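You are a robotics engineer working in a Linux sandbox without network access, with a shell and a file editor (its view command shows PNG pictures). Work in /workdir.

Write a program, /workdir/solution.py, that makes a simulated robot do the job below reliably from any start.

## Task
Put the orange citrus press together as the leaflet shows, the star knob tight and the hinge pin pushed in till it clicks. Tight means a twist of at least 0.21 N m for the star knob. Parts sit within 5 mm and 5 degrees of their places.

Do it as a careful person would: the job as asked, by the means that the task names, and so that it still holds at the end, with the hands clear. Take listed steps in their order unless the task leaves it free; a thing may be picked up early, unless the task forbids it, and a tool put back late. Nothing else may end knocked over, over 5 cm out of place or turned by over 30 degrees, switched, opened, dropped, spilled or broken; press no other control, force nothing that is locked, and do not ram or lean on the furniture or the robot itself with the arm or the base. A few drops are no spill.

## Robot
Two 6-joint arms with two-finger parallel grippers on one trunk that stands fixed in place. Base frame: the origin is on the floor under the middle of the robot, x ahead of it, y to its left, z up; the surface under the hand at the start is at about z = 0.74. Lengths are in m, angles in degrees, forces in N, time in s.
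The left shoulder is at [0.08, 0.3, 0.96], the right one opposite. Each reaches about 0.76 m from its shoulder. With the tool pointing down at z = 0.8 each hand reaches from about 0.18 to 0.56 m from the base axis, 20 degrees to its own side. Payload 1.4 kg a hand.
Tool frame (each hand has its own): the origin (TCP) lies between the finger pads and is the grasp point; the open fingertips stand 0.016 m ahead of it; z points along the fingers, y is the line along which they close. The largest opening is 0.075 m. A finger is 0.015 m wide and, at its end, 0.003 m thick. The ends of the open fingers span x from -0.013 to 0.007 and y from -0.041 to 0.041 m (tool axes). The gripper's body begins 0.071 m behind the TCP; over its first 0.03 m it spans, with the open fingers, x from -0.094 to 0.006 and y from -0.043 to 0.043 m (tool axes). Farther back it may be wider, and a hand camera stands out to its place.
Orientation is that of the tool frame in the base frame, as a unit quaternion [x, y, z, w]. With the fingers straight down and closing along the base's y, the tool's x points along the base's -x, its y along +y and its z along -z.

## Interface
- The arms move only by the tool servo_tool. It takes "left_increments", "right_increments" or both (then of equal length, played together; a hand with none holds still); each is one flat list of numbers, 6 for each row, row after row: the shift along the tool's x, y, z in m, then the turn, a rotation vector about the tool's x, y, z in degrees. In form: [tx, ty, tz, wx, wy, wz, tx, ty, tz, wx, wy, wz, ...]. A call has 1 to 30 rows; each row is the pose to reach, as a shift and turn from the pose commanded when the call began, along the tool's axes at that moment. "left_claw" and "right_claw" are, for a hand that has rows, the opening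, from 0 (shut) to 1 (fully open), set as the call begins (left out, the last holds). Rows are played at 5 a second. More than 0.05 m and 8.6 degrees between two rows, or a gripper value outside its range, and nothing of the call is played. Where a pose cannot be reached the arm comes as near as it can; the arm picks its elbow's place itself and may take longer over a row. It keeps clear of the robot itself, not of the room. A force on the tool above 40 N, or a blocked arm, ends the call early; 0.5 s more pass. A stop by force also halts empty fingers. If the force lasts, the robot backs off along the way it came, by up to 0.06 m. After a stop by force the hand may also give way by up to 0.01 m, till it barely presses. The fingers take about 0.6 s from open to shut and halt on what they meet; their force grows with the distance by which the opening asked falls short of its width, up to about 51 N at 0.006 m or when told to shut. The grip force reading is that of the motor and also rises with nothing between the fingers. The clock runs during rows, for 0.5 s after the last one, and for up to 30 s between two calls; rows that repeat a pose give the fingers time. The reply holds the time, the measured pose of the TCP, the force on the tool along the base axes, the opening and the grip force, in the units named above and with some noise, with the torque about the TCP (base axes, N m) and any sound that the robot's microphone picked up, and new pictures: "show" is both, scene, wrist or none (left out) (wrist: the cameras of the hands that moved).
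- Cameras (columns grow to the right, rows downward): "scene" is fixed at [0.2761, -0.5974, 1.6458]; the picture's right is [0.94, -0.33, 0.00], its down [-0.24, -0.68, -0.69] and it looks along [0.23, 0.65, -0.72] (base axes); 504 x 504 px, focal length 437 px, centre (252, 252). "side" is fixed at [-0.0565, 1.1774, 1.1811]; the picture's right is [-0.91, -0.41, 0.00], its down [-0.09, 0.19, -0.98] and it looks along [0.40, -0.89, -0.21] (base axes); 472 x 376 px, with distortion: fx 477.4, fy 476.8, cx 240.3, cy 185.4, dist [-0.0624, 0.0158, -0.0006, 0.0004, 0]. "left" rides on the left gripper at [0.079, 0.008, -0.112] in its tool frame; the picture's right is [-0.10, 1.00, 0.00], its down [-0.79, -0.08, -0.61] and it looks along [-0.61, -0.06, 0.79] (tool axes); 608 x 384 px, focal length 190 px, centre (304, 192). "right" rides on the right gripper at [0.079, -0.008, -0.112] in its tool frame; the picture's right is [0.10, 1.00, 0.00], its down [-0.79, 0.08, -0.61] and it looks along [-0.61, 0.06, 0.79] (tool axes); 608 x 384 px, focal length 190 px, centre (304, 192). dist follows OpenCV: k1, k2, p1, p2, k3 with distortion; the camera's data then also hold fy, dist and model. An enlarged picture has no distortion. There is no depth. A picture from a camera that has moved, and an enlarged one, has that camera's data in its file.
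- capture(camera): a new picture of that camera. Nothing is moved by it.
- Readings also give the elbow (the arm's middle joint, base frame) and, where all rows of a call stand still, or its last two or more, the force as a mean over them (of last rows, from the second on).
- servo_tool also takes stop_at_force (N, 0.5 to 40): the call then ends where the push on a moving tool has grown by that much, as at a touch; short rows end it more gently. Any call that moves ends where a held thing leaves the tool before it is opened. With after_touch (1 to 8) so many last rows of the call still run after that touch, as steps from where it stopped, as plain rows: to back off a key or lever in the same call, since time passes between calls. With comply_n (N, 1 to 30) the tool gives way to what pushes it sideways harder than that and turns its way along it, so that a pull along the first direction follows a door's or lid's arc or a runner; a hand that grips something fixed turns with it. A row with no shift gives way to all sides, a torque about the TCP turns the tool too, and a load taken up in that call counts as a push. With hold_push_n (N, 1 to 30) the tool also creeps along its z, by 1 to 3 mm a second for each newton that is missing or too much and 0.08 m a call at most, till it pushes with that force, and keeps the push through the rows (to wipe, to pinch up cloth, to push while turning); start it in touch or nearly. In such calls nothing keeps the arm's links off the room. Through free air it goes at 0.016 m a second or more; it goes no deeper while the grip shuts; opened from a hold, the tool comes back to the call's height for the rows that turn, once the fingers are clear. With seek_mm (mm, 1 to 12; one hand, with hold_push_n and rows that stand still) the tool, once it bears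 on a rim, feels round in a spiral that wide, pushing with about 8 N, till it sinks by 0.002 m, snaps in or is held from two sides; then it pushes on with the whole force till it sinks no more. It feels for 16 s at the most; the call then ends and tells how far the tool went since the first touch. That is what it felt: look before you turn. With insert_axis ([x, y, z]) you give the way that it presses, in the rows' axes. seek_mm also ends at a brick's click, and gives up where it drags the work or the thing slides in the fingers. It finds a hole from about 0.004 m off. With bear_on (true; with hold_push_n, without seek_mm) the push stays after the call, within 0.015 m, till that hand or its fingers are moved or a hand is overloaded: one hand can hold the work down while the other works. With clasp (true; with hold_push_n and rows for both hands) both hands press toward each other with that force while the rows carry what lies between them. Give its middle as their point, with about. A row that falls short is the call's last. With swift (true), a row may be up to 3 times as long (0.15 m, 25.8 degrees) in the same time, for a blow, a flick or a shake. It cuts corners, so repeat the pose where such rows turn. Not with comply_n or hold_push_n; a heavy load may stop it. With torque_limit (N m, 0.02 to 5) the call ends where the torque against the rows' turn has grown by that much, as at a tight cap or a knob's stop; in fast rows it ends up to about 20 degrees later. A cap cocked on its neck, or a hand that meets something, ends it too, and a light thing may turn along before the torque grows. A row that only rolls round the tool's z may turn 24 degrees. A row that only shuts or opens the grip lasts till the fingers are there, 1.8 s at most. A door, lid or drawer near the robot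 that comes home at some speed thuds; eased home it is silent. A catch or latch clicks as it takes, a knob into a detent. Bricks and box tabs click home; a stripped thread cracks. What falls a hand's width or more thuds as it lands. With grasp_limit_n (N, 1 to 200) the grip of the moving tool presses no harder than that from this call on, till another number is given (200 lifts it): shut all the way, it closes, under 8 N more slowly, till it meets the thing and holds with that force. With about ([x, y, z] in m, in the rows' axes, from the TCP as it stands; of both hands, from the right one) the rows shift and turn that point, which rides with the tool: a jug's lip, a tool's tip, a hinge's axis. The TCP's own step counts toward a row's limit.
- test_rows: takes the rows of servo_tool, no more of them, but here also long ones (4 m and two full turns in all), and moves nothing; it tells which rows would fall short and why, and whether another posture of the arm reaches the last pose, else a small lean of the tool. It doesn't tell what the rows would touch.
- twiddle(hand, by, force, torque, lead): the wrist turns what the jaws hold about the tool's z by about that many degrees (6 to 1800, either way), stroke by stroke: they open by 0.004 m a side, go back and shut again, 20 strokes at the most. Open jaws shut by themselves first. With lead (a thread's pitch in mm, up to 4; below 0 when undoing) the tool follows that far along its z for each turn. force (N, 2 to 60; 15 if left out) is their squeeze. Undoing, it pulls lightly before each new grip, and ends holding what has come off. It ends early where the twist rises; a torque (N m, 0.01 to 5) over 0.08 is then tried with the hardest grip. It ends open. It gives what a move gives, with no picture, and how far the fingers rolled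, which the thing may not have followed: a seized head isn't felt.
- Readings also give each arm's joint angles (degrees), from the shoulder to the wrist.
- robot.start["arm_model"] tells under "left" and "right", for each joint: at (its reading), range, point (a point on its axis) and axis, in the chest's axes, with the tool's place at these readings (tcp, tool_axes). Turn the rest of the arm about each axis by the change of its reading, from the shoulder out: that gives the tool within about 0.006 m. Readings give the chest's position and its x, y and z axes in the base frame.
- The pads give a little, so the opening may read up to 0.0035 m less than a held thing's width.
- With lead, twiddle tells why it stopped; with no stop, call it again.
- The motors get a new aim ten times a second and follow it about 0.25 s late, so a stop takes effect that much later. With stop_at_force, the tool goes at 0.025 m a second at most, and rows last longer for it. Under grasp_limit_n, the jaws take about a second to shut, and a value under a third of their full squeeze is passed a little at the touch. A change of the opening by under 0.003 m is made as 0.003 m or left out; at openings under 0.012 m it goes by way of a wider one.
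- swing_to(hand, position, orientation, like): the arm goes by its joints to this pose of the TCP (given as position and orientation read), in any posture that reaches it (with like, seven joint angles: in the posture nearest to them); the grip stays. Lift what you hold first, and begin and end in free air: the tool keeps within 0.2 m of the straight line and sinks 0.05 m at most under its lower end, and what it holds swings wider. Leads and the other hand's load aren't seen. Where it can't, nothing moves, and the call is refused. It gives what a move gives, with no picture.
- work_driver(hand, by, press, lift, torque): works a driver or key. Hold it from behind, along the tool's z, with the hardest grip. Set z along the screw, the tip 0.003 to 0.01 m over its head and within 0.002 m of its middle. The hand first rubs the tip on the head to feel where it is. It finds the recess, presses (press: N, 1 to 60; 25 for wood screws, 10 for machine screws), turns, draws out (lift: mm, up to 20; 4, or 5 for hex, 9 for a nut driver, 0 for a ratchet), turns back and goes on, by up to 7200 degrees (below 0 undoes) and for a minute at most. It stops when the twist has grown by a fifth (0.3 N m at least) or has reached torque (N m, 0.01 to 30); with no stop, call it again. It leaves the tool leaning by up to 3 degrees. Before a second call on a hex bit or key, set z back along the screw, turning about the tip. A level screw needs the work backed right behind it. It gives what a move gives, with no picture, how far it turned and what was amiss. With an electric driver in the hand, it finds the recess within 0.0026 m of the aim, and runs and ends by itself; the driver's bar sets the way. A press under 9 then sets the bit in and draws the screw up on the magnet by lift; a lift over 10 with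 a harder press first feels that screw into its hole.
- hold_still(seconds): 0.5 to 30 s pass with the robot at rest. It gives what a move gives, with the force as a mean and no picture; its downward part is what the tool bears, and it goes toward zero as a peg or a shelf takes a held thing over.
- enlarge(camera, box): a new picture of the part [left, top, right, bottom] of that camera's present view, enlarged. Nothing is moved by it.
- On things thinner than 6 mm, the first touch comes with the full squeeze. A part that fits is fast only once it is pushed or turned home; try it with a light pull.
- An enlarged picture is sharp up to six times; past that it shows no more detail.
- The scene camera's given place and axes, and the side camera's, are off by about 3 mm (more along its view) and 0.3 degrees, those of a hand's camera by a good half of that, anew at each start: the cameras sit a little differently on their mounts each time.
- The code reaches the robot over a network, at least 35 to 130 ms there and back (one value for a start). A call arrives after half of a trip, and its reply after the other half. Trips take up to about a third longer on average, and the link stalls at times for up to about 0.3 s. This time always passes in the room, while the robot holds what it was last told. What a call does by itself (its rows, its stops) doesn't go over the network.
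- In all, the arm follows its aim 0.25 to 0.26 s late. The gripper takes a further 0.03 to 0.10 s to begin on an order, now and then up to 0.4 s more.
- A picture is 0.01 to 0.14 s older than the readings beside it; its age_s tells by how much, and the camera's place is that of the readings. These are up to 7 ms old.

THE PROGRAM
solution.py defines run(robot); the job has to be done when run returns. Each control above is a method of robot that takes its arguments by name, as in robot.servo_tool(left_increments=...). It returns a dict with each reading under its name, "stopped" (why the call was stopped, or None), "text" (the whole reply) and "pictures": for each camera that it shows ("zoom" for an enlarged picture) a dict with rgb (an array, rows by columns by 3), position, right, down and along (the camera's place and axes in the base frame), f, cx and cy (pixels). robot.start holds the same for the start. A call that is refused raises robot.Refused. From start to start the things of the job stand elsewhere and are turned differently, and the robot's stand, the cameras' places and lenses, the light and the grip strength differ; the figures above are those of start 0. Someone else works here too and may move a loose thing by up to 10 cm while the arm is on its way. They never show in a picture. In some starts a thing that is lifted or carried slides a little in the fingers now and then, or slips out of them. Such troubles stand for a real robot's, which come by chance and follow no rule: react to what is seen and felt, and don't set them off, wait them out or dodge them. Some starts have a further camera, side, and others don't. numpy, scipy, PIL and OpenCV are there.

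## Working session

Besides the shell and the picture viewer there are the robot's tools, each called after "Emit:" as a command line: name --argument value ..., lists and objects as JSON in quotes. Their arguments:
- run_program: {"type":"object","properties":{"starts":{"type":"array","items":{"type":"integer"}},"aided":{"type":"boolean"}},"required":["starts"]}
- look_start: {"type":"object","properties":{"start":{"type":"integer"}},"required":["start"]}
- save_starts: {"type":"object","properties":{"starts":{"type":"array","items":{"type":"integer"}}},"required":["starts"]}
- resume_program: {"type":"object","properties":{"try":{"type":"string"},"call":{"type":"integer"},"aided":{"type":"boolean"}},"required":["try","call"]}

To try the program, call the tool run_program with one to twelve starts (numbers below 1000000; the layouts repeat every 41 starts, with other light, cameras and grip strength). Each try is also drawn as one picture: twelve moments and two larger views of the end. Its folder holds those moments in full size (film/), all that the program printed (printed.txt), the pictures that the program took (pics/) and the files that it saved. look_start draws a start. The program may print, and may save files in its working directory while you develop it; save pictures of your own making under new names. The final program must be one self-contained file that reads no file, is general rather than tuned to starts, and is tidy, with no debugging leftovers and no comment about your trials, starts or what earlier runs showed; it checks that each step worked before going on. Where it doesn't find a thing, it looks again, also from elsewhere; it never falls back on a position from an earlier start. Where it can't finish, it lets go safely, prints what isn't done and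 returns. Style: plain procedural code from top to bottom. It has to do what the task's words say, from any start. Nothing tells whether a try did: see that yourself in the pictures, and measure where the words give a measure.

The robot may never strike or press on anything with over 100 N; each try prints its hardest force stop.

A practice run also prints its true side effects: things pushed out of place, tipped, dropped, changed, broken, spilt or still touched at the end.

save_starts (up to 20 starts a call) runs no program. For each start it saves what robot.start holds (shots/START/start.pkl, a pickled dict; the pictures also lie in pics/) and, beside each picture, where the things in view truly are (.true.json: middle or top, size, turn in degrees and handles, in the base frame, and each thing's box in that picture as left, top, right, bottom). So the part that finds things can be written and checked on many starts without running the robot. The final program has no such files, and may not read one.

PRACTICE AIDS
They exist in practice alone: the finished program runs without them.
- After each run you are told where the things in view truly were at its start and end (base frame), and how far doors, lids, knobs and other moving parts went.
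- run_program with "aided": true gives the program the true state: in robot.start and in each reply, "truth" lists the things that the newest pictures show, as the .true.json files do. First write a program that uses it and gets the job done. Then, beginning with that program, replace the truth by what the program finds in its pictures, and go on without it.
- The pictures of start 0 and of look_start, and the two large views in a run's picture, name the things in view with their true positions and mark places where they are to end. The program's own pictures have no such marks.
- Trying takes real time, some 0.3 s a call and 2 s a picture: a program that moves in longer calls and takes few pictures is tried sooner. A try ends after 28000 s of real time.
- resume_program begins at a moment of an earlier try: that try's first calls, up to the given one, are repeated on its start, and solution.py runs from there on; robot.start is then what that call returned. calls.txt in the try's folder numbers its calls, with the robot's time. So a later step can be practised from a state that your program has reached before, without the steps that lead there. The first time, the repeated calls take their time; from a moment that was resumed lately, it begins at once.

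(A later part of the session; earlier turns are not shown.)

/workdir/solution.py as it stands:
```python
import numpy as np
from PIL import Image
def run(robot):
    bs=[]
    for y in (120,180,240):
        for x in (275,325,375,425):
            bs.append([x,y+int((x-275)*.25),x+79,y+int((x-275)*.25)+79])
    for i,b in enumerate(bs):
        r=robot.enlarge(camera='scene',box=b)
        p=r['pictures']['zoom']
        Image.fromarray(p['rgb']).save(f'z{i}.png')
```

```bash
mkdir -p /workdir/src; cd /workdir; cat > src/a_base.py <<'E'
import numpy as np
import cv2
from scipy.spatial.transform import Rotation


# ---------------------------------------------------------------- poses

def rot(axis, degrees):
    """Rotation matrix about 'x', 'y', 'z' or a vector."""
    if isinstance(axis, str):
        axis = np.eye(3)['xyz'.index(axis)]
    return cv2.Rodrigues(unit(axis) * np.radians(degrees))[0]


def unit(v):
    v = np.asarray(v, float)
    return v / np.maximum(np.linalg.norm(v, axis=-1, keepdims=True), 1e-12)


def pose(R=None, p=(0, 0, 0)):
    T = np.eye(4)
    if R is not None:
        T[:3, :3] = R
    T[:3, 3] = p
    return T


def shift(x=0.0, y=0.0, z=0.0):
    return pose(None, (x, y, z))


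def turn(axis, degrees):
    return pose(rot(axis, degrees))


def inv(T):
    return pose(T[:3, :3].T, -T[:3, :3].T @ T[:3, 3])


def apply(T, points):
    return np.asarray(points, float) @ T[:3, :3].T + T[:3, 3]


def rotvec(R):
    """Rotation vector in degrees."""
    return Rotation.from_matrix(R[:3, :3]).as_rotvec(degrees=True)


def from_rotvec(w):
    return cv2.Rodrigues(np.radians(np.asarray(w, float)))[0]


def gap(A, B):
    """Distance (m) and angle (degrees) between two poses."""
    return np.linalg.norm(A[:3, 3] - B[:3, 3]), np.linalg.norm(rotvec(A[:3, :3].T @ B[:3, :3]))


def blend(A, B, s):
    R = A[:3, :3] @ from_rotvec(s * rotvec(A[:3, :3].T @ B[:3, :3]))
    return pose(R, A[:3, 3] + s * (B[:3, 3] - A[:3, 3]))


def yaw_of(T):
    return np.degrees(np.arctan2(T[1, 0], T[0, 0]))


def tilt_of(T):
    return np.degrees(np.arccos(np.clip(T[2, 2], -1, 1)))


def wrap(degrees, period=360.0):
    return (degrees + period / 2) % period - period / 2


# ---------------------------------------------------------------- the arms

SHOULDER = {'left': np.array([0.06, 0.3, 0.96]), 'right': np.array([0.06, -0.3, 0.96])}
UPPER_ARM, FOREARM, WRIST_LINK, SHOULDER_OUT, ELBOW_BEND = 0.264, 0.2522, 0.074, 0.02, 13.75
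WRIST_TO_TCP = np.array([0.044, 0.0, 0.1665])
JOINT_LOW = np.array([-148.0, -88, 14, -88, -88, -118])
JOINT_HIGH = np.array([148.0, 118, 175, 88, 88, 118])


def arm_pose(hand, q):
    """Tool pose for joints (azimuth, shoulder, elbow, pitch, side swing, roll)."""
    a2, a3, pitch = np.radians([q[1], q[1] + q[2] - ELBOW_BEND, q[1] + q[2] + q[3]])
    r = SHOULDER_OUT + UPPER_ARM * np.sin(a2) + FOREARM * np.sin(a3) + WRIST_LINK * np.sin(pitch)
    h = UPPER_ARM * np.cos(a2) + FOREARM * np.cos(a3) + WRIST_LINK * np.cos(pitch)
    R = rot('z', q[0]) @ rot('y', np.degrees(pitch)) @ rot('x', q[4]) @ rot('z', q[5])
    return pose(R, SHOULDER[hand] + rot('z', q[0]) @ [r, 0, h] + R @ WRIST_TO_TCP)


def arm_joints(hand, T):
    """Joints for one or many tool poses, and the room (degrees) to the nearest limit."""
    R, p = T[..., :3, :3], T[..., :3, 3]
    w = p - R @ WRIST_TO_TCP - SHOULDER[hand]
    az = np.arctan2(w[..., 1], w[..., 0])
    c, s = np.cos(az)[..., None], np.sin(az)[..., None]
    row0, row1 = c * R[..., 0, :] + s * R[..., 1, :], c * R[..., 1, :] - s * R[..., 0, :]
    swing = -np.arcsin(np.clip(row1[..., 2], -1, 1))
    pitch = np.arctan2(row0[..., 2], R[..., 2, 2]) % (2 * np.pi)
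    roll = np.arctan2(row1[..., 0], row1[..., 1])
    r = np.hypot(w[..., 0], w[..., 1]) - SHOULDER_OUT - WRIST_LINK * np.sin(pitch)
    h = w[..., 2] - WRIST_LINK * np.cos(pitch)
    cos_bend = (r * r + h * h - UPPER_ARM ** 2 - FOREARM ** 2) / (2 * UPPER_ARM * FOREARM)
    bend = np.arccos(np.clip(cos_bend, -1, 1))
    a2 = np.arctan2(r, h) - np.arctan2(FOREARM * np.sin(bend), UPPER_ARM + FOREARM * np.cos(bend))
    a3 = bend + np.radians(ELBOW_BEND)
    q = np.degrees(np.stack([az, a2, a3, pitch - a2 - a3, swing, roll], -1))
    room = np.minimum(q - JOINT_LOW, JOINT_HIGH - q)
    room[..., 2] = np.minimum(room[..., 2], 0.5 * (q[..., 2] - JOINT_LOW[2]) - 5)
    return q, room.min(-1) - 100 * np.maximum(cos_bend - 1, 0)
E
python3 - <<'E'
import sys; sys.path.insert(0,'src')
from a_base import *
import pickle
np.set_printoptions(precision=4,suppress=True,linewidth=200)
for s in range(0,40,6):
    d=pickle.load(open(f'shots/{s}/start.pkl','rb'))
    for h,sg in (('left',-1),('right',1)):
        T=pose(Rotation.from_quat(d[h+'_orientation']).as_matrix(),d[h+'_position'])
        j=d['arm_model'][h]['at']; q=np.array([sg*j[0],j[1],j[3],j[4],sg*(j[5]-90),sg*j[6]])
        F=arm_pose(h,q); qq,room=arm_joints(h,T)
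        P=d['pictures'][h]; C=pose(np.array([P['right'],P['down'],P['along']]).T,P['position'])
        X=inv(T)@C
        print(s,h,(F[:3,3]-T[:3,3]),gap(F,T)[1].round(2),(qq-q).round(2),room.round(1),X[:3,3],rotvec(X).round(2))
E
```

```text
0 left [ 0.0001 -0.0002 -0.0003] 0.05 [ 0.03 -0.01 -0.04  0.06 -0.03  0.  ] 11.2 [ 0.0793  0.0076 -0.1122] [-28.53 -31.41  91.73]
0 right [-0.0002 -0.0002  0.    ] 0.1 [ 0.01  0.09 -0.09  0.06 -0.08  0.01] 11.6 [ 0.0791 -0.0068 -0.113 ] [-30.6  -27.82  81.02]
6 left [-0.0001  0.0001 -0.0004] 0.1 [ 0.03  0.04 -0.14  0.11  0.08  0.08] 11.2 [ 0.0789  0.0075 -0.1121] [-28.59 -31.44  91.61]
6 right [-0.     -0.0001 -0.0003] 0.06 [ 0.02 -0.03 -0.04  0.02  0.03  0.02] 9.6 [ 0.0798 -0.0082 -0.113 ] [-30.54 -27.79  80.98]
12 left [-0.0001 -0.0003 -0.0002] 0.08 [ 0.01  0.   -0.05  0.05 -0.07 -0.03] 11.1 [ 0.0791  0.0081 -0.1123] [-28.32 -31.43  91.81]
12 right [-0.0001 -0.0002 -0.0001] 0.07 [ 0.07  0.02 -0.03  0.04  0.04  0.01] 11.6 [ 0.0779 -0.0083 -0.1132] [-30.58 -27.76  81.18]
18 left [-0.      0.0001 -0.0003] 0.04 [-0.01  0.05 -0.12  0.11 -0.    0.  ] 6.2 [ 0.0789  0.0075 -0.1123] [-28.47 -31.28  91.77]
18 right [-0.0002 -0.0001 -0.0002] 0.1 [-0.01  0.1  -0.15  0.09 -0.02 -0.1 ] 2.6 [ 0.0801 -0.0074 -0.1128] [-30.6  -27.68  81.17]
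24 left [-0.0002  0.     -0.0004] 0.06 [ 0.03 -0.01 -0.07  0.02  0.02  0.04] 9.4 [ 0.079   0.0075 -0.1123] [-28.49 -31.33  91.76]
24 right [-0.0001  0.0001 -0.0003] 0.11 [-0.04  0.01 -0.08  0.05 -0.06 -0.13] 10.4 [ 0.0796 -0.0077 -0.1129] [-30.51 -27.79  81.17]
30 left [-0.0001  0.0001 -0.0003] 0.05 [-0.02  0.   -0.07  0.02 -0.01  0.  ] 0.5 [ 0.0792  0.0077 -0.1124] [-28.4  -31.38  91.73]
30 right [ 0.0002 -0.     -0.0002] 0.09 [ 0.07 -0.06  0.03 -0.    0.08  0.04] 1.4 [ 0.0789 -0.0071 -0.113 ] [-30.53 -27.71  81.11]
36 left [ 0.     -0.0002 -0.0003] 0.06 [ 0.05 -0.   -0.05  0.07  0.05  0.08] 1.3 [ 0.0792  0.0078 -0.1122] [-28.5  -31.4   91.77]
36 right [-0.0002 -0.0002 -0.0004] 0.07 [ 0.04  0.01 -0.11  0.09 -0.03 -0.01] 11.7 [ 0.078  -0.0078 -0.1127] [-30.5  -27.77  81.17]
```

```bash
cd /workdir; cat > src/x_motion0.py <<'E'

S = {}
def note(r):
    S['r'] = r
    return r
def tool(hand):
    r = S['r']
    return pose(Rotation.from_quat(r[hand + '_orientation']).as_matrix(), r[hand + '_position'])
def rows_for(A, path):
    out = []
    for T in path:
        D = inv(A) @ T
        out += [float(v) for v in D[:3, 3]] + [float(v) for v in rotvec(D)]
    return out
def line(A, B, step=0.03, ang=6.0):
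    d, a = gap(A, B)
    n = max(1, int(np.ceil(max(d / step, a / ang))))
    return [blend(A, B, (i + 1) / n) for i in range(n)]
def go(hand, B, step=0.03, ang=6.0, verbose=True, **kw):
    A = tool(hand)
    path = line(A, B, step, ang)
    while path:
        part, path = path[:30], path[30:]
        r = note(S['robot'].servo_tool(**{hand + '_increments': rows_for(A, part)}, **kw))
        A = part[-1]
        if r['stopped']: print('STOP', r['stopped']); break
    T = tool(hand)
    if verbose: print('go', hand, 't %.1f' % r['time_s'], 'err mm', ((T[:3, 3] - B[:3, 3]) * 1000).round(1), 'deg', rotvec(T[:3,:3] @ B[:3,:3].T).round(1), 'F', r[hand + '_wrist_force'], 'room %.0f' % arm_joints(hand, B)[1])
    return r
def cam_of(P):
    return pose(np.array([P['right'], P['down'], P['along']]).T, P['position'])
def tool_at(p, az, lean, roll=0.0):
    return pose(rot('z', az) @ rot('y', 180 - lean) @ rot('z', roll), p)
def zoom_at(cam, Cw, pt, radius, P0):
    c = apply(inv(Cw), pt); f = P0['f']; H, W = P0['rgb'].shape[:2]
    u, v = f * c[0] / c[2] + P0['cx'], f * c[1] / c[2] + P0['cy']
    h = max(f * radius / c[2], H / 12); w = h * W / H
    h = min(h, H / 2); w = min(w, W / 2)
    u = np.clip(u, w, W - w); v = np.clip(v, h, H - h)
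    r = S['robot'].enlarge(camera=cam, box=[int(round(x)) for x in (u - w, v - h, u + w, v + h)])
    return r['pictures']['zoom']
E
cat > src/exp1.py <<'E'

def run(robot):
    S['robot'] = robot; note(robot.start)
    X = {h: inv(tool(h)) @ cam_of(robot.start['pictures'][h]) for h in ('left', 'right')}
    tr = {t['name']: t for t in robot.start['truth']}
    print(tr.keys())
    def look(hand, name, pt, az, lean, roll, dist, radius, up=20):
        # put the point 'up' degrees above the picture's middle
        T = tool_at((0, 0, 0), az, lean, roll)
        C = T @ X[hand]
        d = C[:3, :3] @ np.array([0, -np.sin(np.radians(up)), np.cos(np.radians(up))])
        T[:3, 3] = np.array(pt) - dist * d - C[:3, 3]
        room = arm_joints(hand, T)[1]
        print(name, T[:3, 3].round(3), 'room', room.round(1))
        if room < 0 or T[2, 3] < 0.80: return
        go(hand, T); go(hand, T)
        P = zoom_at(hand, tool(hand) @ X[hand], pt, radius, robot.start['pictures'][hand])
        print('   pic', P['rgb'].shape, P['f'])
    c = lambda n: np.array(tr[n]['centre'])
    go('right', tool_at((0.28, -0.4, 0.98), -20, 0))
    for n, rad in (('fork head', .045), ('hinge pin', .045), ('star knob', .035), ('ring arm', .085)):
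        for az, lean, roll, dist in ((-45, 0, 0, .2), (-45, 0, -80, .2), (-45, 0, 80, .2), (-45, 35, 0, .23)):
            look('left', n, c(n), az, lean, roll, dist + (.03 if n == 'ring arm' else 0), rad)
    go('left', tool_at((0.28, 0.2, 0.98), -10, 0))
    for n, rad in (('reamer cone', .06), ('juice funnel', .065), ('press lever', .11)):
        for az, lean, roll, dist in ((20, 15, 0, .23), (20, 35, 0, .25), (20, 15, 70, .25)):
            look('right', n, c(n), az, lean, roll, dist + (.03 if n == 'press lever' else 0), rad)
    robot.capture(camera='right')
E
cat > mk.sh <<'E'
#!/bin/bash
cd /workdir/src; cat "$@" > ../solution.py; python3 -c "import ast;ast.parse(open('/workdir/solution.py').read())"
E
chmod +x mk.sh; ./mk.sh a_base.py x_motion0.py exp1.py
```

```text
(no output)
```

Emit:
run_program --starts '[14]' --aided true

```text
start 14: the program ran to its end; ended at 99 s after 78 calls; force stops 4, the hardest at 52 N; side effects: none; picture: runs/005_start14/film.png
truly, at the start (base frame, m): citrus press stand middle [0.288, 0.218, 0.85], turned 157.0 degrees; ring arm middle [0.319, -0.021, 0.767], turned -91.0 degrees; juice funnel middle [0.474, -0.205, 0.774], turned 87.0 degrees; reamer cone middle [0.246, -0.215, 0.769], turned -158.0 degrees; fork head middle [0.225, 0.043, 0.767], turned -91.0 degrees; press lever middle [0.433, -0.039, 0.786], turned -91.0 degrees; star knob middle [0.217, -0.089, 0.76], turned -167.0 degrees; hinge pin middle [0.218, -0.044, 0.759], turned -91.0 degrees; parts board middle [0.332, -0.092, 0.744], turned -91.0 degrees; candied ginger tin middle [0.36, 0.358, 0.753], turned -105.0 degrees; dried pineapple packet middle [0.25, 0.355, 0.753], turned -82.0 degrees; berry bar middle [0.465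, 0.35, 0.75], turned -96.0 degrees; lamp post middle [0.481, 0.448, 0.835], turned -90.0 degrees; kale marker middle [0.365, 0.475, 0.775], turned -90.0 degrees; chard marker middle [0.315, 0.475, 0.775], turned -90.0 degrees; basil marker middle [0.415, 0.475, 0.775], turned -90.0 degrees
truly, at the end (base frame, m): citrus press stand middle [0.363, 0.163, 0.85], turned 80.0 degrees; ring arm middle [0.315, -0.042, 0.767], turned -91.0 degrees; juice funnel middle [0.473, -0.225, 0.774], turned 88.0 degrees; reamer cone middle [0.244, -0.237, 0.769], turned -157.0 degrees; fork head middle [0.221, 0.021, 0.767], turned -91.0 degrees; press lever middle [0.43, -0.06, 0.786], turned -91.0 degrees; star knob middle [0.214, -0.112, 0.76], turned -167.0 degrees; hinge pin middle [0.215, -0.067, 0.759], turned -91.0 degrees; parts board middle [0.329, -0.114, 0.744], turned -91.0 degrees; dried pineapple packet middle [0.25, 0.355, 0.753], turned -82.0 degrees; candied ginger tin middle [0.36, 0.358, 0.753], turned -105.0 degrees; vent cap middle [0.37, -0.325, 0.75], turned -90.0 degrees; berry bar middle [0.465, 0.35, 0.75], turned -96.0 degrees; filler cap middle [0.23, 0.44, 0.749], turned -90.0 degrees; chard marker middle [0.315, 0.475, 0.775], turned -90.0 degrees; lamp post middle [0.481, 0.448, 0.835], turned -90.0 degrees
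0.7  0.4 -0.5] F [0.3, -0.7, -0.1] room 41
go left t 68.8 err mm [0.6 0.  0.3] deg [-0.2 -0.1 -0.1] F [2.1, -2.2, -0.2] room 41
   pic (384, 608, 3) 551.2
go left t 71.3 err mm [-1.9  0.1 -1.1] deg [-0.5 -0.3  0.5] F [-1.1, 0.4, -1.8] room 12
reamer cone [ 0.228 -0.22   0.874] room 30.5
go right t 73.4 err mm [  9.8 -34.6  21. ] deg [-0.1  3.2 -7.7] F [-0.8, -0.8, 0.7] room 30
go right t 74.2 err mm [  9.7 -34.5  21. ] deg [-0.   3.3 -7.5] F [-0.8, 0.9, 0.4] room 30
   pic (384, 608, 3) 748.1
reamer cone [ 0.18  -0.237  0.873] room 11.9
go right t 75.1 err mm [ 57.1 -16.6  21.5] deg [-5.6 22.5 -7.3] F [-0.4, -0.1, 1.1] room 12
go right t 75.9 err mm [ 57.1 -16.7  21.5] deg [-5.6 22.5 -7.3] F [-0.8, -0.1, 1.3] room 12
   pic (384, 608, 3) 748.1
reamer cone [ 0.219 -0.228  0.891] room 26.6
go right t 77.0 err mm [ 16.8 -25.    3.6] deg [-14.   -2.2  54.4] F [3.2, 2.1, 0.4] room 27
go right t 77.9 err mm [ 16.8 -25.2   3.6] deg [-14.   -2.2  54.4] F [1.9, 1.0, 0.8] room 27
   pic (384, 608, 3) 742.4
juice funnel [ 0.456 -0.21   0.879] room 33.9
go right t 80.2 err mm [2.1 0.  0.8] deg [ 0.1 -0.4 -0.6] F [-5.2, -0.2, -0.6] room 34
go right t 81.0 err mm [-0.5 -0.3 -1.3] deg [-0.1 -0.1  0.2] F [-3.9, -1.3, -0.4] room 34
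   pic (384, 608, 3) 636.5
juice funnel [ 0.408 -0.227  0.878] room 45.4
go right t 82.6 err mm [-1.5  0.4 -0.1] deg [-0.1  0.5 -0.2] F [-3.0, 1.5, -0.3] room 45
go right t 83.5 err mm [ 0.5 -0.1  0.9] deg [ 0.2  0.  -0. ] F [1.5, 0.2, 0.1] room 45
   pic (384, 608, 3) 693.0
juice funnel [ 0.447 -0.218  0.896] room 37.8
go right t 86.8 err mm [ 0.6 -0.2  0.2] deg [-0.4 -0.9  0.7] F [-1.4, 0.6, 0.2] room 38
go right t 87.6 err mm [ 0.2 -0.   0.1] deg [-0.3  0.3  0. ] F [-2.8, -0.3, -1.1] room 38
   pic (384, 608, 3) 694.0
press lever [ 0.4   -0.05   0.916] room 28.0
go right t 90.7 err mm [0.8 1.6 2.8] deg [ 1.2  0.5 -0.4] F [-5.3, -2.9, -1.9] room 28
go right t 91.5 err mm [-0.4 -0.2 -0.1] deg [-0.2  0.  -0.3] F [0.5, 0.1, 1.9] room 28
   pic (384, 608, 3) 425.5
press lever [ 0.345 -0.07   0.909] room 48.8
go right t 93.3 err mm [ 0.  -1.2 -1.7] deg [-0.5  0.2  0.7] F [3.1, 2.1, 0.2] room 49
go right t 94.1 err mm [0.3 0.4 0. ] deg [-0.  -0.2  0.1] F [2.2, 2.6, 1.0] room 49
   pic (384, 608, 3) 457.2
press lever [ 0.392 -0.048  0.934] room 34.1
go right t 97.4 err mm [ 0.9 -1.2  1.1] deg [-0.2 -0.4 -0.3] F [-4.9, -2.2, -1.1] room 34
go right t 98.2 err mm [-0.9 -0.9 -1.3] deg [-0.1 -0.2 -0.2] F [2.2, 0.8, 1.2] room 34
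   pic (384, 608, 3) 457.2
```

```bash
cd /workdir; ls runs; cat runs/*start14/printed.txt | head -50
```

```text
003_start0
004_start4
005_start14
dict_keys(['citrus press stand', 'ring arm', 'juice funnel', 'reamer cone', 'fork head', 'press lever', 'star knob', 'hinge pin', 'parts board', 'candied ginger tin', 'dried pineapple packet', 'berry bar', 'lamp post', 'kale marker', 'chard marker', 'basil marker'])
go right t 2.8 err mm [-2.2  0.1 -0.2] deg [-0.2  0.2 -0. ] F [-1.3, 2.0, -1.5] room 12
fork head [0.237 0.029 0.846] room 37.4
STOP stopped in row 10 (left hand): the force on the tool passed its limit at 40 N (the readings are from after the stop); the commanded pose is now the measured one
go left t 5.2 err mm [ 44.3 102.9  52.2] deg [15.  -9.1  8.4] F [4.4, 4.2, 1.5] room 37
STOP stopped in row 5 (left hand): the force on the tool passed its limit at 49 N (the readings are from after the stop); the commanded pose is now the measured one
go left t 6.8 err mm [ 23.1 101.8  58.6] deg [23.3 -8.8 -0. ] F [2.3, 1.2, 7.6] room 37
   pic (384, 608, 3) 1054.5
fork head [0.241 0.052 0.846] room 37.3
STOP stopped in row 9 (left hand): the force on the tool passed its limit at 51 N (the readings are from after the stop); the commanded pose is now the measured one
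go left t 9.1 err mm [43.  73.4 48.2] deg [ 26.1  -1.4 -47.4] F [1.0, 6.1, 3.9] room 37
STOP stopped in row 7 (left hand): the force on the tool passed its limit at 52 N (the readings are from after the stop); the commanded pose is now the measured one
go left t 11.1 err mm [47.3 64.6 39.1] deg [ 23.2  -7.5 -27.2] F [-2.1, 4.2, 2.3] room 37
   pic (384, 608, 3) 584.8
fork head [0.213 0.029 0.846] room 40.6
go left t 16.4 err mm [ 2.6 -6.5  4.3] deg [-2.6 -0.7  8.7] F [-0.2, 2.1, 1.0] room 41
go left t 17.2 err mm [ 2.6 -6.5  4.3] deg [-2.6 -0.7  8.7] F [-0.2, 1.8, 0.1] room 41
   pic (384, 608, 3) 799.6
fork head [0.186 0.081 0.86 ] room 22.8
go left t 18.1 err mm [ 29.5 -58.1 -10.2] deg [ 35.1   3.7 -68.6] F [-0.3, 2.2, 1.9] room 23
go left t 19.0 err mm [ 29.5 -58.2 -10.2] deg [ 35.1   3.7 -68.6] F [0.0, 1.4, 0.9] room 23
   pic (384, 608, 3) 799.6
hinge pin [ 0.23  -0.058  0.838] room 27.6
go left t 22.1 err mm [ 0.2 -1.6  0.8] deg [-0.6  0.3 -0.9] F [-2.2, 3.6, 0.0] room 28
go left t 22.9 err mm [-1.1 -1.   0.3] deg [ 0.1 -0.   0.3] F [0.4, 0.8, 1.2] room 28
   pic (384, 608, 3) 805.6
hinge pin [ 0.234 -0.035  0.838] room 27.1
go left t 26.4 err mm [-0.5  1.  -1.1] deg [ 0.4  0.1 -0.2] F [-1.8, 2.1, -0.8] room 27
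go left t 27.2 err mm [-0.   0.8 -0.8] deg [ 0.  -0.1  0.1] F [0.7, -1.2, -0.6] room 27
   pic (384, 608, 3) 794.5
hinge pin [ 0.206 -0.058  0.838] room 32.4
go left t 32.4 err mm [ 6.7  5.1 -0.4] deg [ 0.1 -0.1 34.6] F [0.8, -4.0, -1.2] room 32
go left t 33.2 err mm [ 6.7  5.1 -0.4] deg [ 0.1 -0.1 34.6] F [1.4, -3.7, 0.0] room 32
   pic (384, 608, 3) 822.9
hinge pin [ 0.179 -0.006  0.852] room 38.2
go left t 34.1 err mm [ 33.5 -46.3 -14.1] deg [ 32.8  13.3 -43.9] F [1.1, -3.8, -1.1] room 38
go left t 34.9 err mm [ 33.4 -46.3 -14.1] deg [ 32.9  13.3 -43.8] F [1.5, -2.5, -1.0] room 38
   pic (384, 608, 3) 817.5
star knob [ 0.229 -0.103  0.839] room 18.4
go left t 37.3 err mm [ 0.1 -1.6  2.2] deg [-0.4  0.  -0.1] F [-3.5, 6.3, -0.4] room 18
go left t 38.1 err mm [-0.7  1.1 -1.1] deg [0.2 0.2 0.1] F [1.6, -4.4, -0.3] room 18
   pic (384, 608, 3) 1028.6
star knob [ 0.233 -0.08   0.839] room 23.5
go left t 41.6 err mm [-0.2  0.3 -0.9] deg [0.1 0.  0. ] F [-0.6, 2.4, -0.6] room 24
go left t 42.4 err mm [ 0.6 -1.2  1.1] deg [-0.1 -0.   0. ] F [-1.3, 3.0, 0.2] room 24
   pic (384, 608, 3) 1037.9
star knob [ 0.205 -0.103  0.839] room 24.0
go left t 47.4 err mm [8.  6.8 0.6] deg [-0.4  0.  43.8] F [-0.7, 3.6, 0.2] room 24
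go left t 48.2 err mm [8.  6.8 0.6] deg [-0.4  0.  43.8] F [-0.5, 2.7, -0.3] room 24
   pic (384, 608, 3) 1054.5
```

View /workdir/runs/005_start14/film.png

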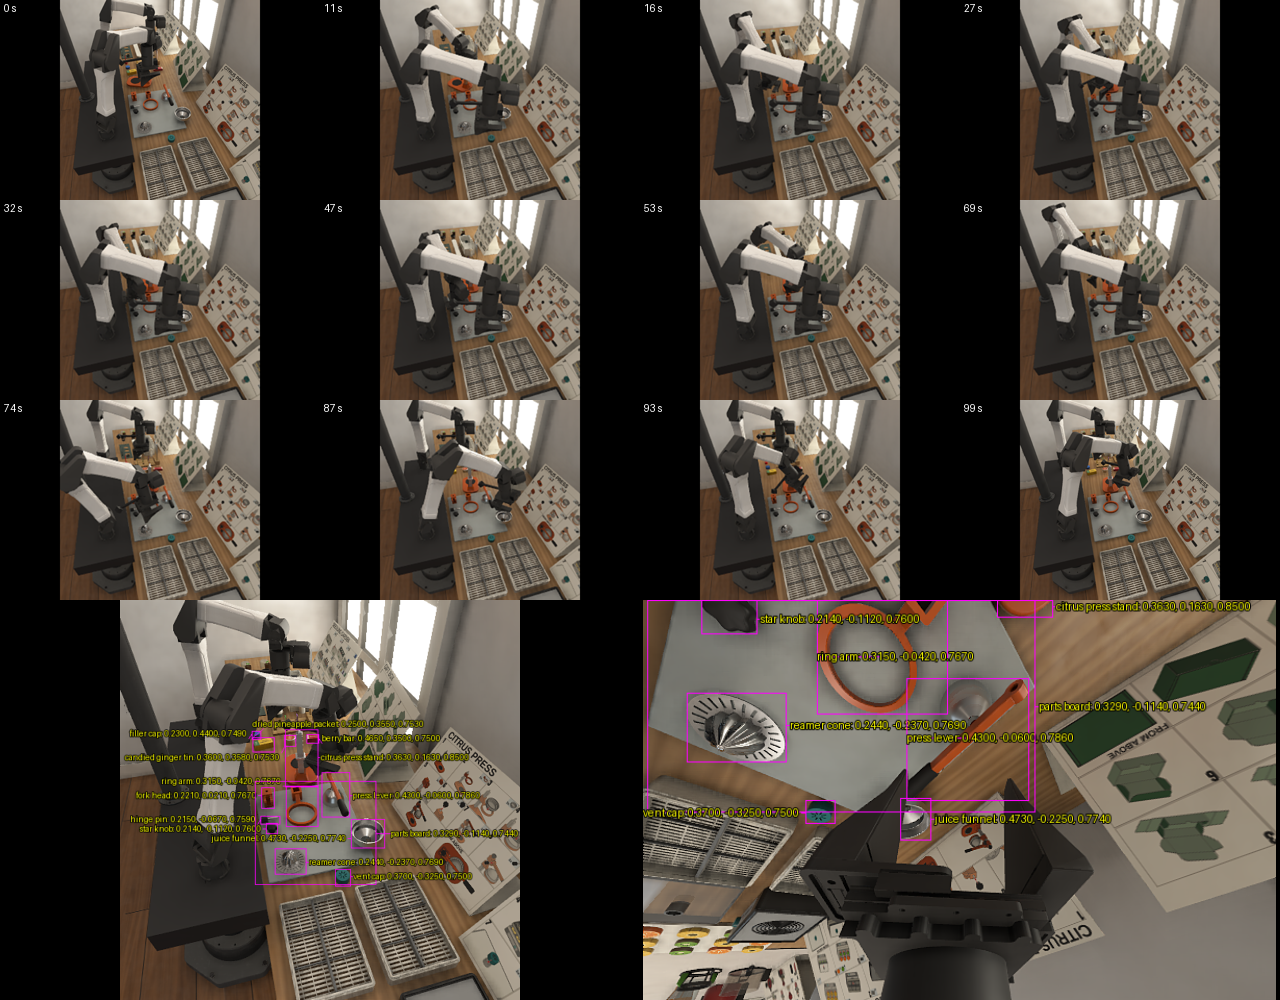

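```bash
cd /workdir; cat > mont.py <<'E'
import sys,cv2,numpy as np,os
def mont(files,cols=4,out='/tmp/m.png',w=None,label=True):
    ims=[cv2.imread(f) if isinstance(f,str) else f for f in files]
    if w: ims=[cv2.resize(i,(w,int(i.shape[0]*w/i.shape[1])),interpolation=cv2.INTER_AREA) for i in ims]
    H=max(i.shape[0] for i in ims); W=max(i.shape[1] for i in ims)
    M=np.zeros((H*((len(ims)+cols-1)//cols),W*min(cols,len(ims)),3),np.uint8)
    for k,i in enumerate(ims):
        y,x=(k//cols)*H,(k%cols)*W
        M[y:y+i.shape[0],x:x+i.shape[1]]=i
        if label and isinstance(files[k],str): cv2.putText(M,os.path.basename(files[k])[:-4],(x+3,y+14),0,0.5,(0,255,255),1)
    cv2.imwrite(out,M)
if __name__=='__main__':
    mont(sys.argv[3:],int(sys.argv[1]),w=int(sys.argv[2]) or None)
E
python3 mont.py 4 500 runs/005_start14/pics/*zoom.png; sed -n 1,30p runs/005_start14/calls.txt | cut -c1-200
```

```text
1 2.8 s servo_tool
2 5.2 s servo_tool
3 6.8 s servo_tool
4 6.9 s enlarge
5 9.1 s servo_tool
6 11.1 s servo_tool
7 11.2 s enlarge
8 16.4 s servo_tool
9 17.2 s servo_tool
10 17.3 s enlarge
11 18.1 s servo_tool
12 19.0 s servo_tool
13 19.1 s enlarge
14 22.1 s servo_tool
15 22.9 s servo_tool
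16 23.0 s enlarge
17 26.4 s servo_tool
18 27.2 s servo_tool
19 27.4 s enlarge
20 32.4 s servo_tool
21 33.2 s servo_tool
22 33.3 s enlarge
23 34.1 s servo_tool
24 34.9 s servo_tool
25 35.0 s enlarge
26 37.3 s servo_tool
27 38.1 s servo_tool
28 38.2 s enlarge
29 41.6 s servo_tool
30 42.4 s servo_tool
```

View /tmp/m.png

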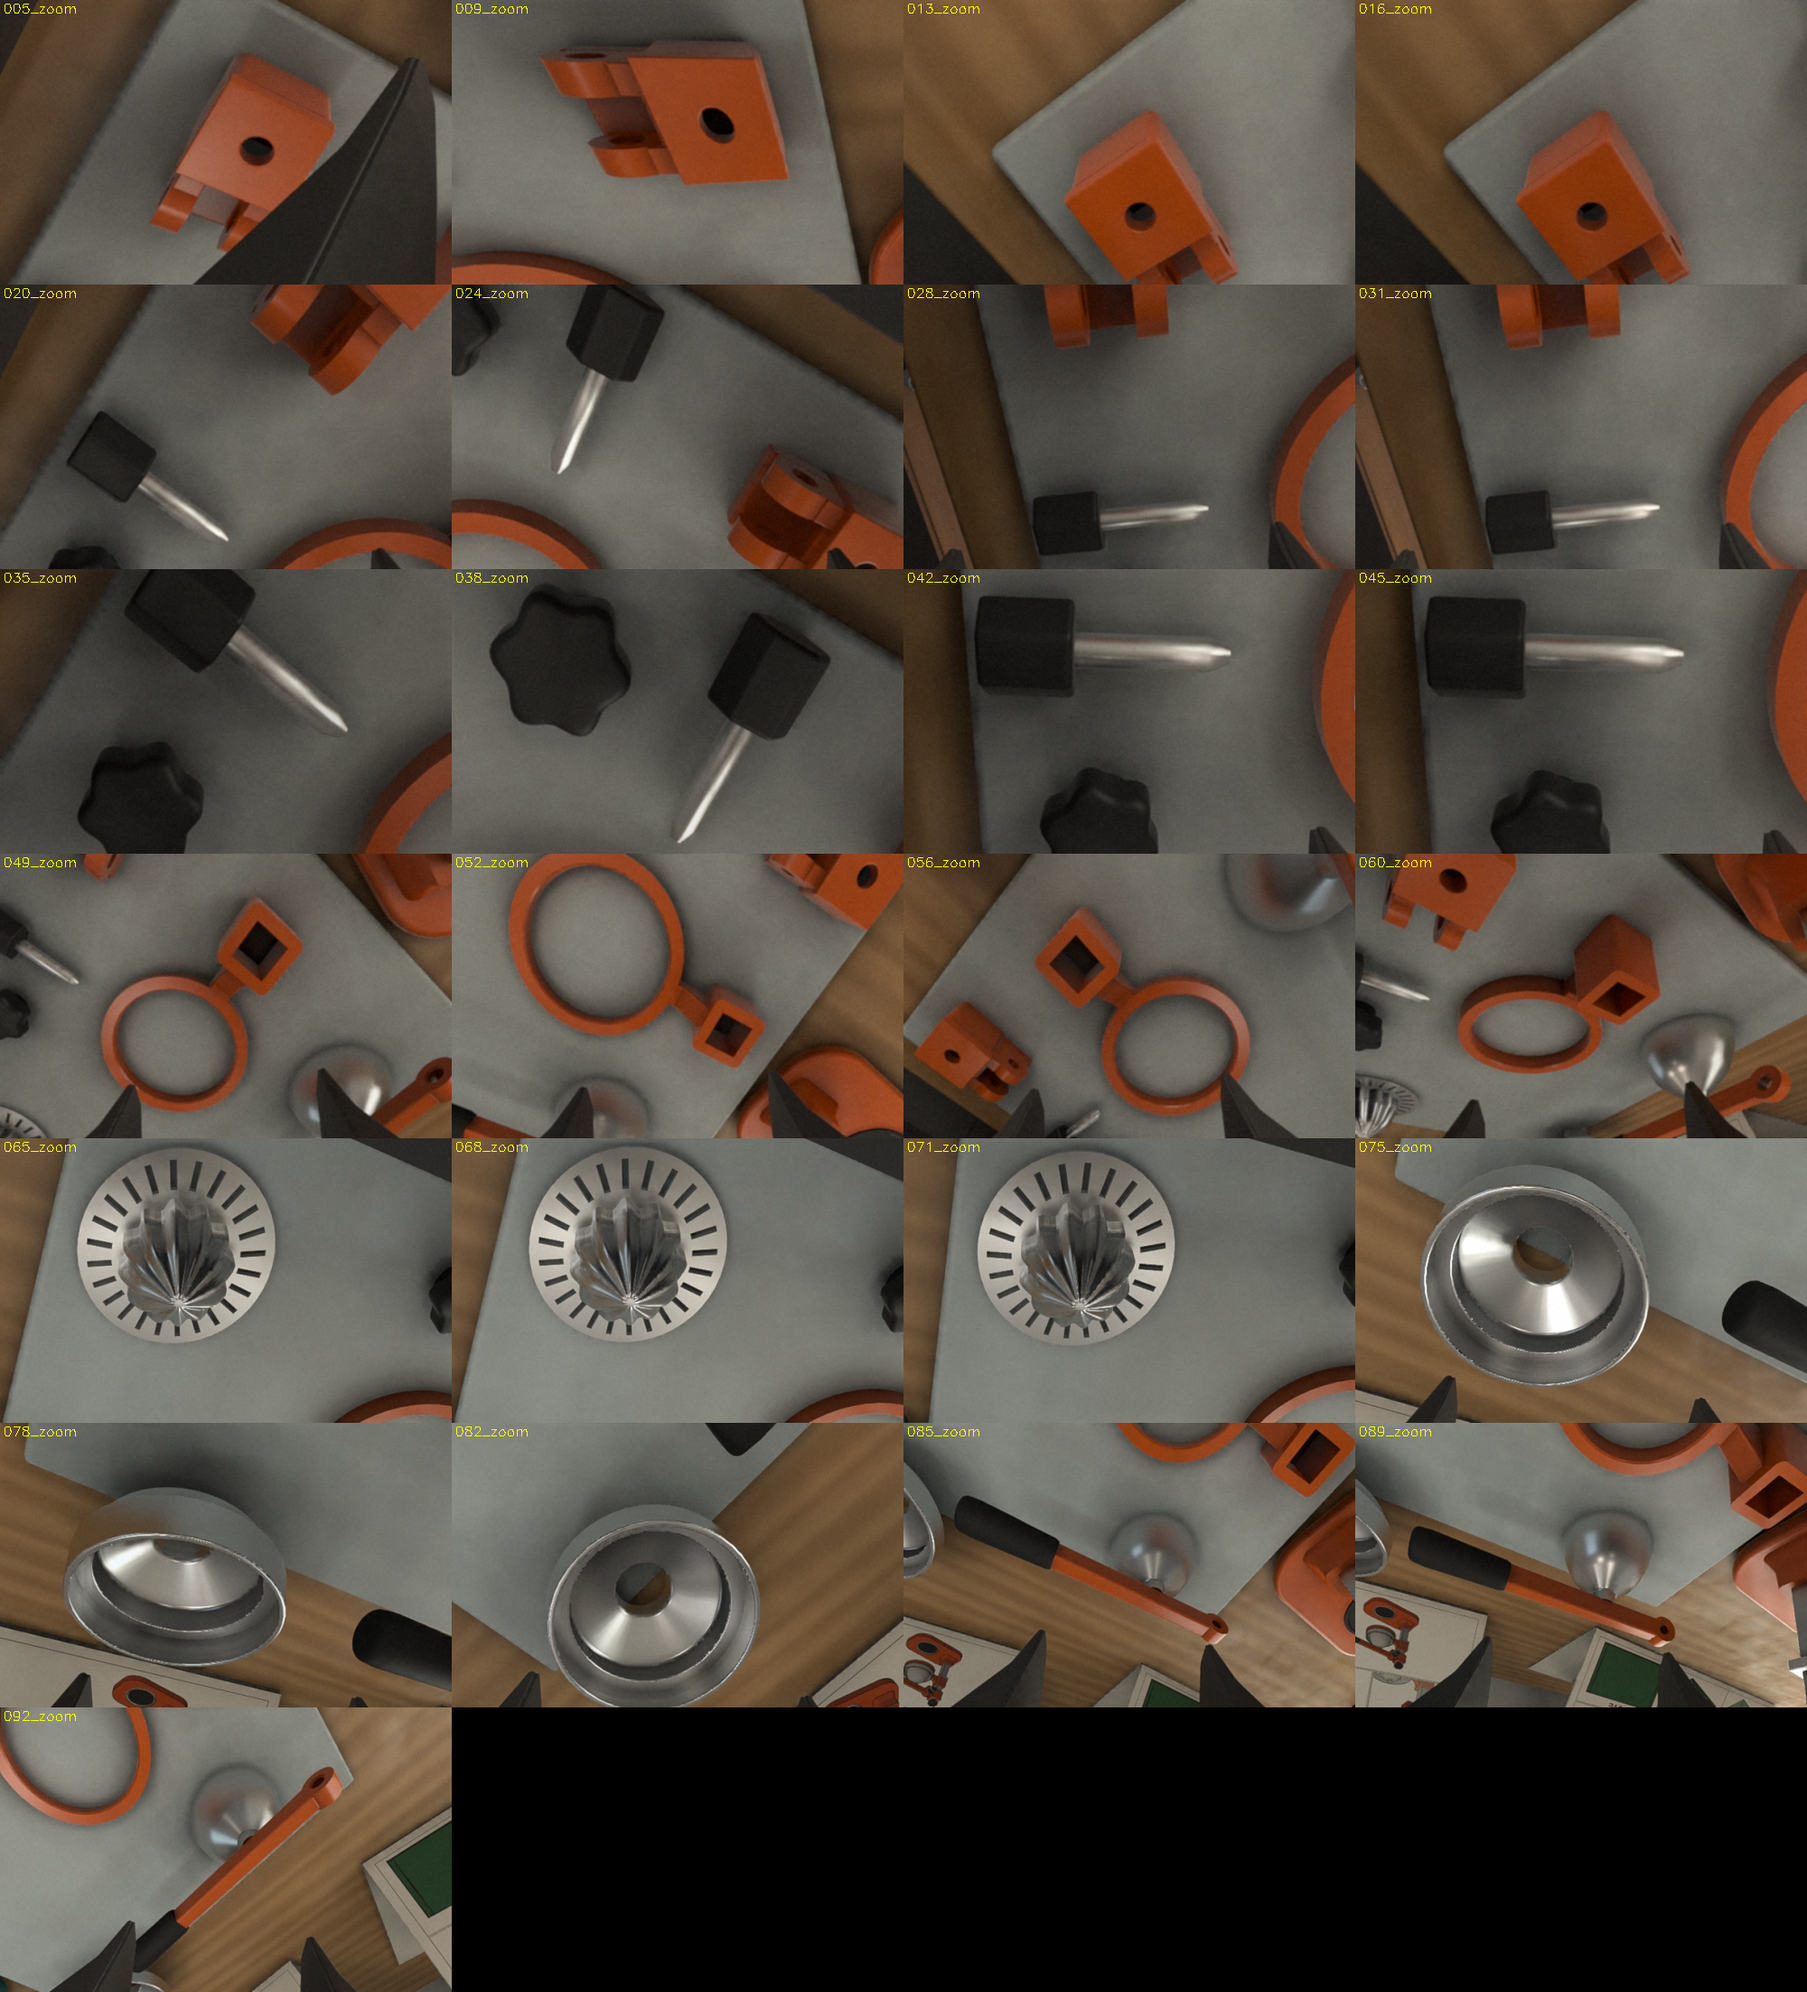

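```bash
cd /workdir; cat > src/exp2.py <<'E'

def run(robot):
    import json
    S['robot'] = robot; note(robot.start)
    tr = {t['name']: t for t in robot.start['truth']}
    json.dump(tr, open('truth.json', 'w'))
    go('right', tool_at((0.25, -0.5, 1.0), -45, 0), verbose=False)
    go('left', tool_at((0.25, 0.5, 1.0), 45, 0), verbose=False)
    k = 0
    for cam in ('scene', 'side'):
        P0 = robot.start['pictures'].get(cam)
        if P0 is None: continue
        for n, rad in (('citrus press stand', .13), ('ring arm', .09), ('fork head', .09), ('press lever', .11), ('juice funnel', .07), ('reamer cone', .07), ('star knob', .05)):
            if n not in tr: continue
            P = zoom_at(cam, cam_of(P0), np.array(tr[n]['centre']), rad, P0)
            np.savez(f'{cam}_{n.split()[-1]}.npz', **P)
    np.savez('scene_all.npz', **robot.capture(camera='scene')['pictures']['scene'])
E
./mk.sh a_base.py x_motion0.py exp2.py
```

```text
(no output)
```

Emit:
run_program --starts '[1,7,12,31]' --aided true

```text
start 1: the program ran to its end; ended at 8 s after 17 calls; force stops 0; side effects: none; picture: runs/006_start1/film.png
truly, at the start (base frame, m): citrus press stand middle [0.426, 0.183, 0.85], turned -7.0 degrees; ring arm middle [0.445, -0.019, 0.767], turned -90.0 degrees; juice funnel middle [0.602, -0.222, 0.774], turned 7.0 degrees; reamer cone middle [0.354, -0.225, 0.769], turned 3.0 degrees; fork head middle [0.35, 0.043, 0.767], turned -90.0 degrees; press lever middle [0.59, 0.053, 0.786], turned -83.0 degrees; star knob middle [0.348, -0.13, 0.76], turned -90.0 degrees; hinge pin middle [0.345, -0.045, 0.759], turned -90.0 degrees; parts board middle [0.46, -0.09, 0.744], turned -90.0 degrees; dried pineapple packet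 middle [0.35, 0.355, 0.753], turned -82.0 degrees; vent cap middle [0.47, -0.325, 0.75], turned -90.0 degrees; candied ginger tin middle [0.46, 0.358, 0.753], turned -105.0 degrees; filler cap middle [0.33, 0.44, 0.749], turned -90.0 degrees; berry bar middle [0.565, 0.35, 0.75], turned -96.0 degrees; chard marker middle [0.415, 0.475, 0.775], turned -90.0 degrees; drying tray middle [0.372, -0.49, 0.756], turned -90.0 degrees
truly, at the end (base frame, m): citrus press stand middle [0.426, 0.183, 0.85], turned -7.0 degrees; ring arm middle [0.445, -0.019, 0.767], turned -90.0 degrees; juice funnel middle [0.602, -0.222, 0.774], turned 7.0 degrees; reamer cone middle [0.354, -0.225, 0.769], turned 3.0 degrees; fork head middle [0.35, 0.043, 0.767], turned -90.0 degrees; press lever middle [0.59, 0.053, 0.786], turned -83.0 degrees; star knob middle [0.348, -0.13, 0.76], turned -90.0 degrees; hinge pin middle [0.345, -0.045, 0.759], turned -90.0 degrees; level float middle [0.325, 0.515, 0.781], turned -90.0 degrees; filler cap middle [0.33, 0.44, 0.749], turned -90.0 degrees; chard marker middle [0.415, 0.475, 0.775], turned -90.0 degrees; drying tray middle [0.372, -0.49, 0.756], turned -90.0 degrees; dried pineapple packet middle [0.35, 0.355, 0.753], turned -82.0 degrees; kale marker middle [0.465, 0.475, 0.775], turned -90.0 degrees; basil marker middle [0.515, 0.475, 0.775], turned -90.0 degrees; candied ginger tin middle [0.46, 0.358, 0.753], turned -105.0 degrees

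start 7: the program ran to its end; ended at 8 s after 17 calls; force stops 0; side effects: none; picture: runs/006_start7/film.png
truly, at the start (base frame, m): citrus press stand middle [0.386, 0.214, 0.85], turned -147.0 degrees; ring arm middle [0.357, -0.018, 0.767], turned -93.0 degrees; juice funnel middle [0.454, -0.298, 0.769], turned -26.0 degrees; reamer cone middle [0.311, -0.23, 0.769], turned 91.0 degrees; fork head middle [0.264, 0.047, 0.767], turned -93.0 degrees; press lever middle [0.471, -0.039, 0.786], turned -93.0 degrees; star knob middle [0.305, -0.134, 0.76], turned 169.0 degrees; hinge pin middle [0.256, -0.04, 0.759], turned -93.0 degrees; parts board middle [0.368, -0.09, 0.744], turned -93.0 degrees; dried pineapple packet middle [0.25, 0.355, 0.753], turned -82.0 degrees; candied ginger tin middle [0.36, 0.358, 0.753], turned -105.0 degrees; berry bar middle [0.465, 0.35, 0.75], turned -96.0 degrees; vent cap middle [0.37, -0.325, 0.75], turned -90.0 degrees; filler cap middle [0.23, 0.44, 0.749], turned -90.0 degrees; lamp post middle [0.481, 0.448, 0.835], turned -90.0 degrees; chard marker middle [0.315, 0.475, 0.775], turned -90.0 degrees
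truly, at the end (base frame, m): citrus press stand middle [0.386, 0.214, 0.85], turned -147.0 degrees; ring arm middle [0.357, -0.018, 0.767], turned -93.0 degrees; juice funnel middle [0.454, -0.298, 0.769], turned -26.0 degrees; reamer cone middle [0.311, -0.23, 0.769], turned 91.0 degrees; fork head middle [0.264, 0.047, 0.767], turned -93.0 degrees; press lever middle [0.471, -0.039, 0.786], turned -93.0 degrees; star knob middle [0.305, -0.134, 0.76], turned 169.0 degrees; hinge pin middle [0.256, -0.04, 0.759], turned -93.0 degrees; chard marker middle [0.315, 0.475, 0.775], turned -90.0 degrees; level float middle [0.225, 0.515, 0.781], turned -90.0 degrees; drying tray middle [0.272, -0.49, 0.756], turned -90.0 degrees; kale marker middle [0.365, 0.475, 0.775], turned -90.0 degrees; filler cap middle [0.23, 0.44, 0.749], turned -90.0 degrees; basil marker middle [0.415, 0.475, 0.775], turned -90.0 degrees; lamp post middle [0.481, 0.502, 0.835], turned -90.0 degrees; dried pineapple packet middle [0.25, 0.355, 0.753], turned -82.0 degrees

start 12: the program ran to its end; ended at 6 s after 17 calls; force stops 0; side effects: none; picture: runs/006_start12/film.png
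truly, at the start (base frame, m): citrus press stand middle [0.467, 0.256, 0.85], turned -93.0 degrees; ring arm middle [0.492, 0.031, 0.767], turned -92.0 degrees; juice funnel middle [0.644, -0.187, 0.774], turned 155.0 degrees; reamer cone middle [0.502, -0.142, 0.769], turned -90.0 degrees; fork head middle [0.4, 0.096, 0.767], turned -92.0 degrees; press lever middle [0.607, 0.011, 0.786], turned -92.0 degrees; star knob middle [0.319, -0.133, 0.754], turned -84.0 degrees; hinge pin middle [0.391, 0.009, 0.759], turned -92.0 degrees; drying tray middle [0.422, -0.44, 0.756], turned -90.0 degrees; dried pineapple packet middle [0.4, 0.405, 0.753], turned -82.0 degrees; candied ginger tin middle [0.51, 0.408, 0.753], turned -105.0 degrees; filler cap middle [0.38, 0.49, 0.749], turned -90.0 degrees; vent cap middle [0.52, -0.275, 0.75], turned -90.0 degrees; chard marker middle [0.465, 0.525, 0.775], turned -90.0 degrees; dryer lid middle [0.418, -0.71, 0.758], turned -90.0 degrees; parts board middle [0.504, -0.041, 0.744], turned -92.0 degrees
truly, at the end (base frame, m): citrus press stand middle [0.467, 0.256, 0.85], turned -93.0 degrees; ring arm middle [0.492, 0.031, 0.767], turned -92.0 degrees; juice funnel middle [0.644, -0.187, 0.774], turned 155.0 degrees; reamer cone middle [0.502, -0.142, 0.769], turned -90.0 degrees; fork head middle [0.4, 0.096, 0.767], turned -92.0 degrees; press lever middle [0.607, 0.011, 0.786], turned -92.0 degrees; star knob middle [0.319, -0.133, 0.754], turned -84.0 degrees; hinge pin middle [0.391, 0.009, 0.759], turned -92.0 degrees; filler cap middle [0.38, 0.49, 0.749], turned -90.0 degrees; level float middle [0.375, 0.565, 0.781], turned -90.0 degrees; dried pineapple packet middle [0.4, 0.405, 0.753], turned -82.0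 degrees; drying tray middle [0.422, -0.44, 0.756], turned -90.0 degrees; chard marker middle [0.465, 0.525, 0.775], turned -90.0 degrees; kale marker middle [0.515, 0.525, 0.775], turned -90.0 degrees; dryer lid middle [0.418, -0.71, 0.758], turned -90.0 degrees; candied ginger tin middle [0.51, 0.408, 0.753], turned -105.0 degrees

start 31: the program ran to its end; ended at 8 s after 17 calls; force stops 0; side effects: none; picture: runs/006_start31/film.png
truly, at the start (base frame, m): citrus press stand middle [0.473, 0.238, 0.85], turned 9.0 degrees; ring arm middle [0.484, -0.034, 0.767], turned -88.0 degrees; juice funnel middle [0.662, -0.256, 0.769], turned 6.0 degrees; reamer cone middle [0.408, -0.22, 0.769], turned 24.0 degrees; fork head middle [0.384, 0.052, 0.767], turned -87.0 degrees; press lever middle [0.644, 0.012, 0.786], turned 85.0 degrees; star knob middle [0.448, 0.14, 0.751], turned -122.0 degrees; hinge pin middle [0.384, -0.036, 0.759], turned -87.0 degrees; dried pineapple packet middle [0.4, 0.355, 0.753], turned -82.0 degrees; parts board middle [0.501, -0.076, 0.744], turned -87.0 degrees; filler cap middle [0.38, 0.44, 0.749], turned -90.0 degrees; candied ginger tin middle [0.51, 0.358, 0.753], turned -105.0 degrees; chard marker middle [0.465, 0.475, 0.775], turned -90.0 degrees; level float middle [0.375, 0.515, 0.781], turned -90.0 degrees; kale marker middle [0.515, 0.475, 0.775], turned -90.0 degrees; vent cap middle [0.52, -0.325, 0.75], turned -90.0 degrees
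truly, at the end (base frame, m): citrus press stand middle [0.473, 0.238, 0.85], turned 9.0 degrees; ring arm middle [0.484, -0.034, 0.767], turned -88.0 degrees; juice funnel middle [0.662, -0.256, 0.769], turned 6.0 degrees; reamer cone middle [0.408, -0.22, 0.769], turned 24.0 degrees; fork head middle [0.384, 0.052, 0.767], turned -87.0 degrees; press lever middle [0.644, 0.012, 0.786], turned 85.0 degrees; star knob middle [0.448, 0.14, 0.751], turned -122.0 degrees; hinge pin middle [0.384, -0.036, 0.759], turned -87.0 degrees; level float middle [0.375, 0.515, 0.781], turned -90.0 degrees; filler cap middle [0.38, 0.44, 0.749], turned -90.0 degrees; drying tray middle [0.422, -0.49, 0.756], turned -90.0 degrees; chard marker middle [0.465, 0.475, 0.775], turned -90.0 degrees; dried pineapple packet middle [0.4, 0.355, 0.753], turned -82.0 degrees; kale marker middle [0.515, 0.475, 0.775], turned -90.0 degrees; garden deck middle [0.395, 0.75, 0.751], turned -90.0 degrees; dryer lid middle [0.418, -0.76, 0.758], turned -90.0 degrees
```

```bash
cd /workdir; ls runs; python3 - <<'E'
import glob,numpy as np,cv2
from mont import mont
fs=[]
for r in sorted(glob.glob('runs/*_start7'))+sorted(glob.glob('runs/*_start31')):
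    for n in ('stand','arm','head','lever','funnel','cone','knob'):
        fs.append(np.load(f'{r}/side_{n}.npz')['rgb'][...,::-1].copy())
    fs.append(np.load(f'{r}/scene_knob.npz')['rgb'][60:436,16:488,::-1].copy())
mont(fs,4)
E
```

```text
003_start0
004_start4
005_start14
006_start1
006_start12
006_start31
006_start7
```

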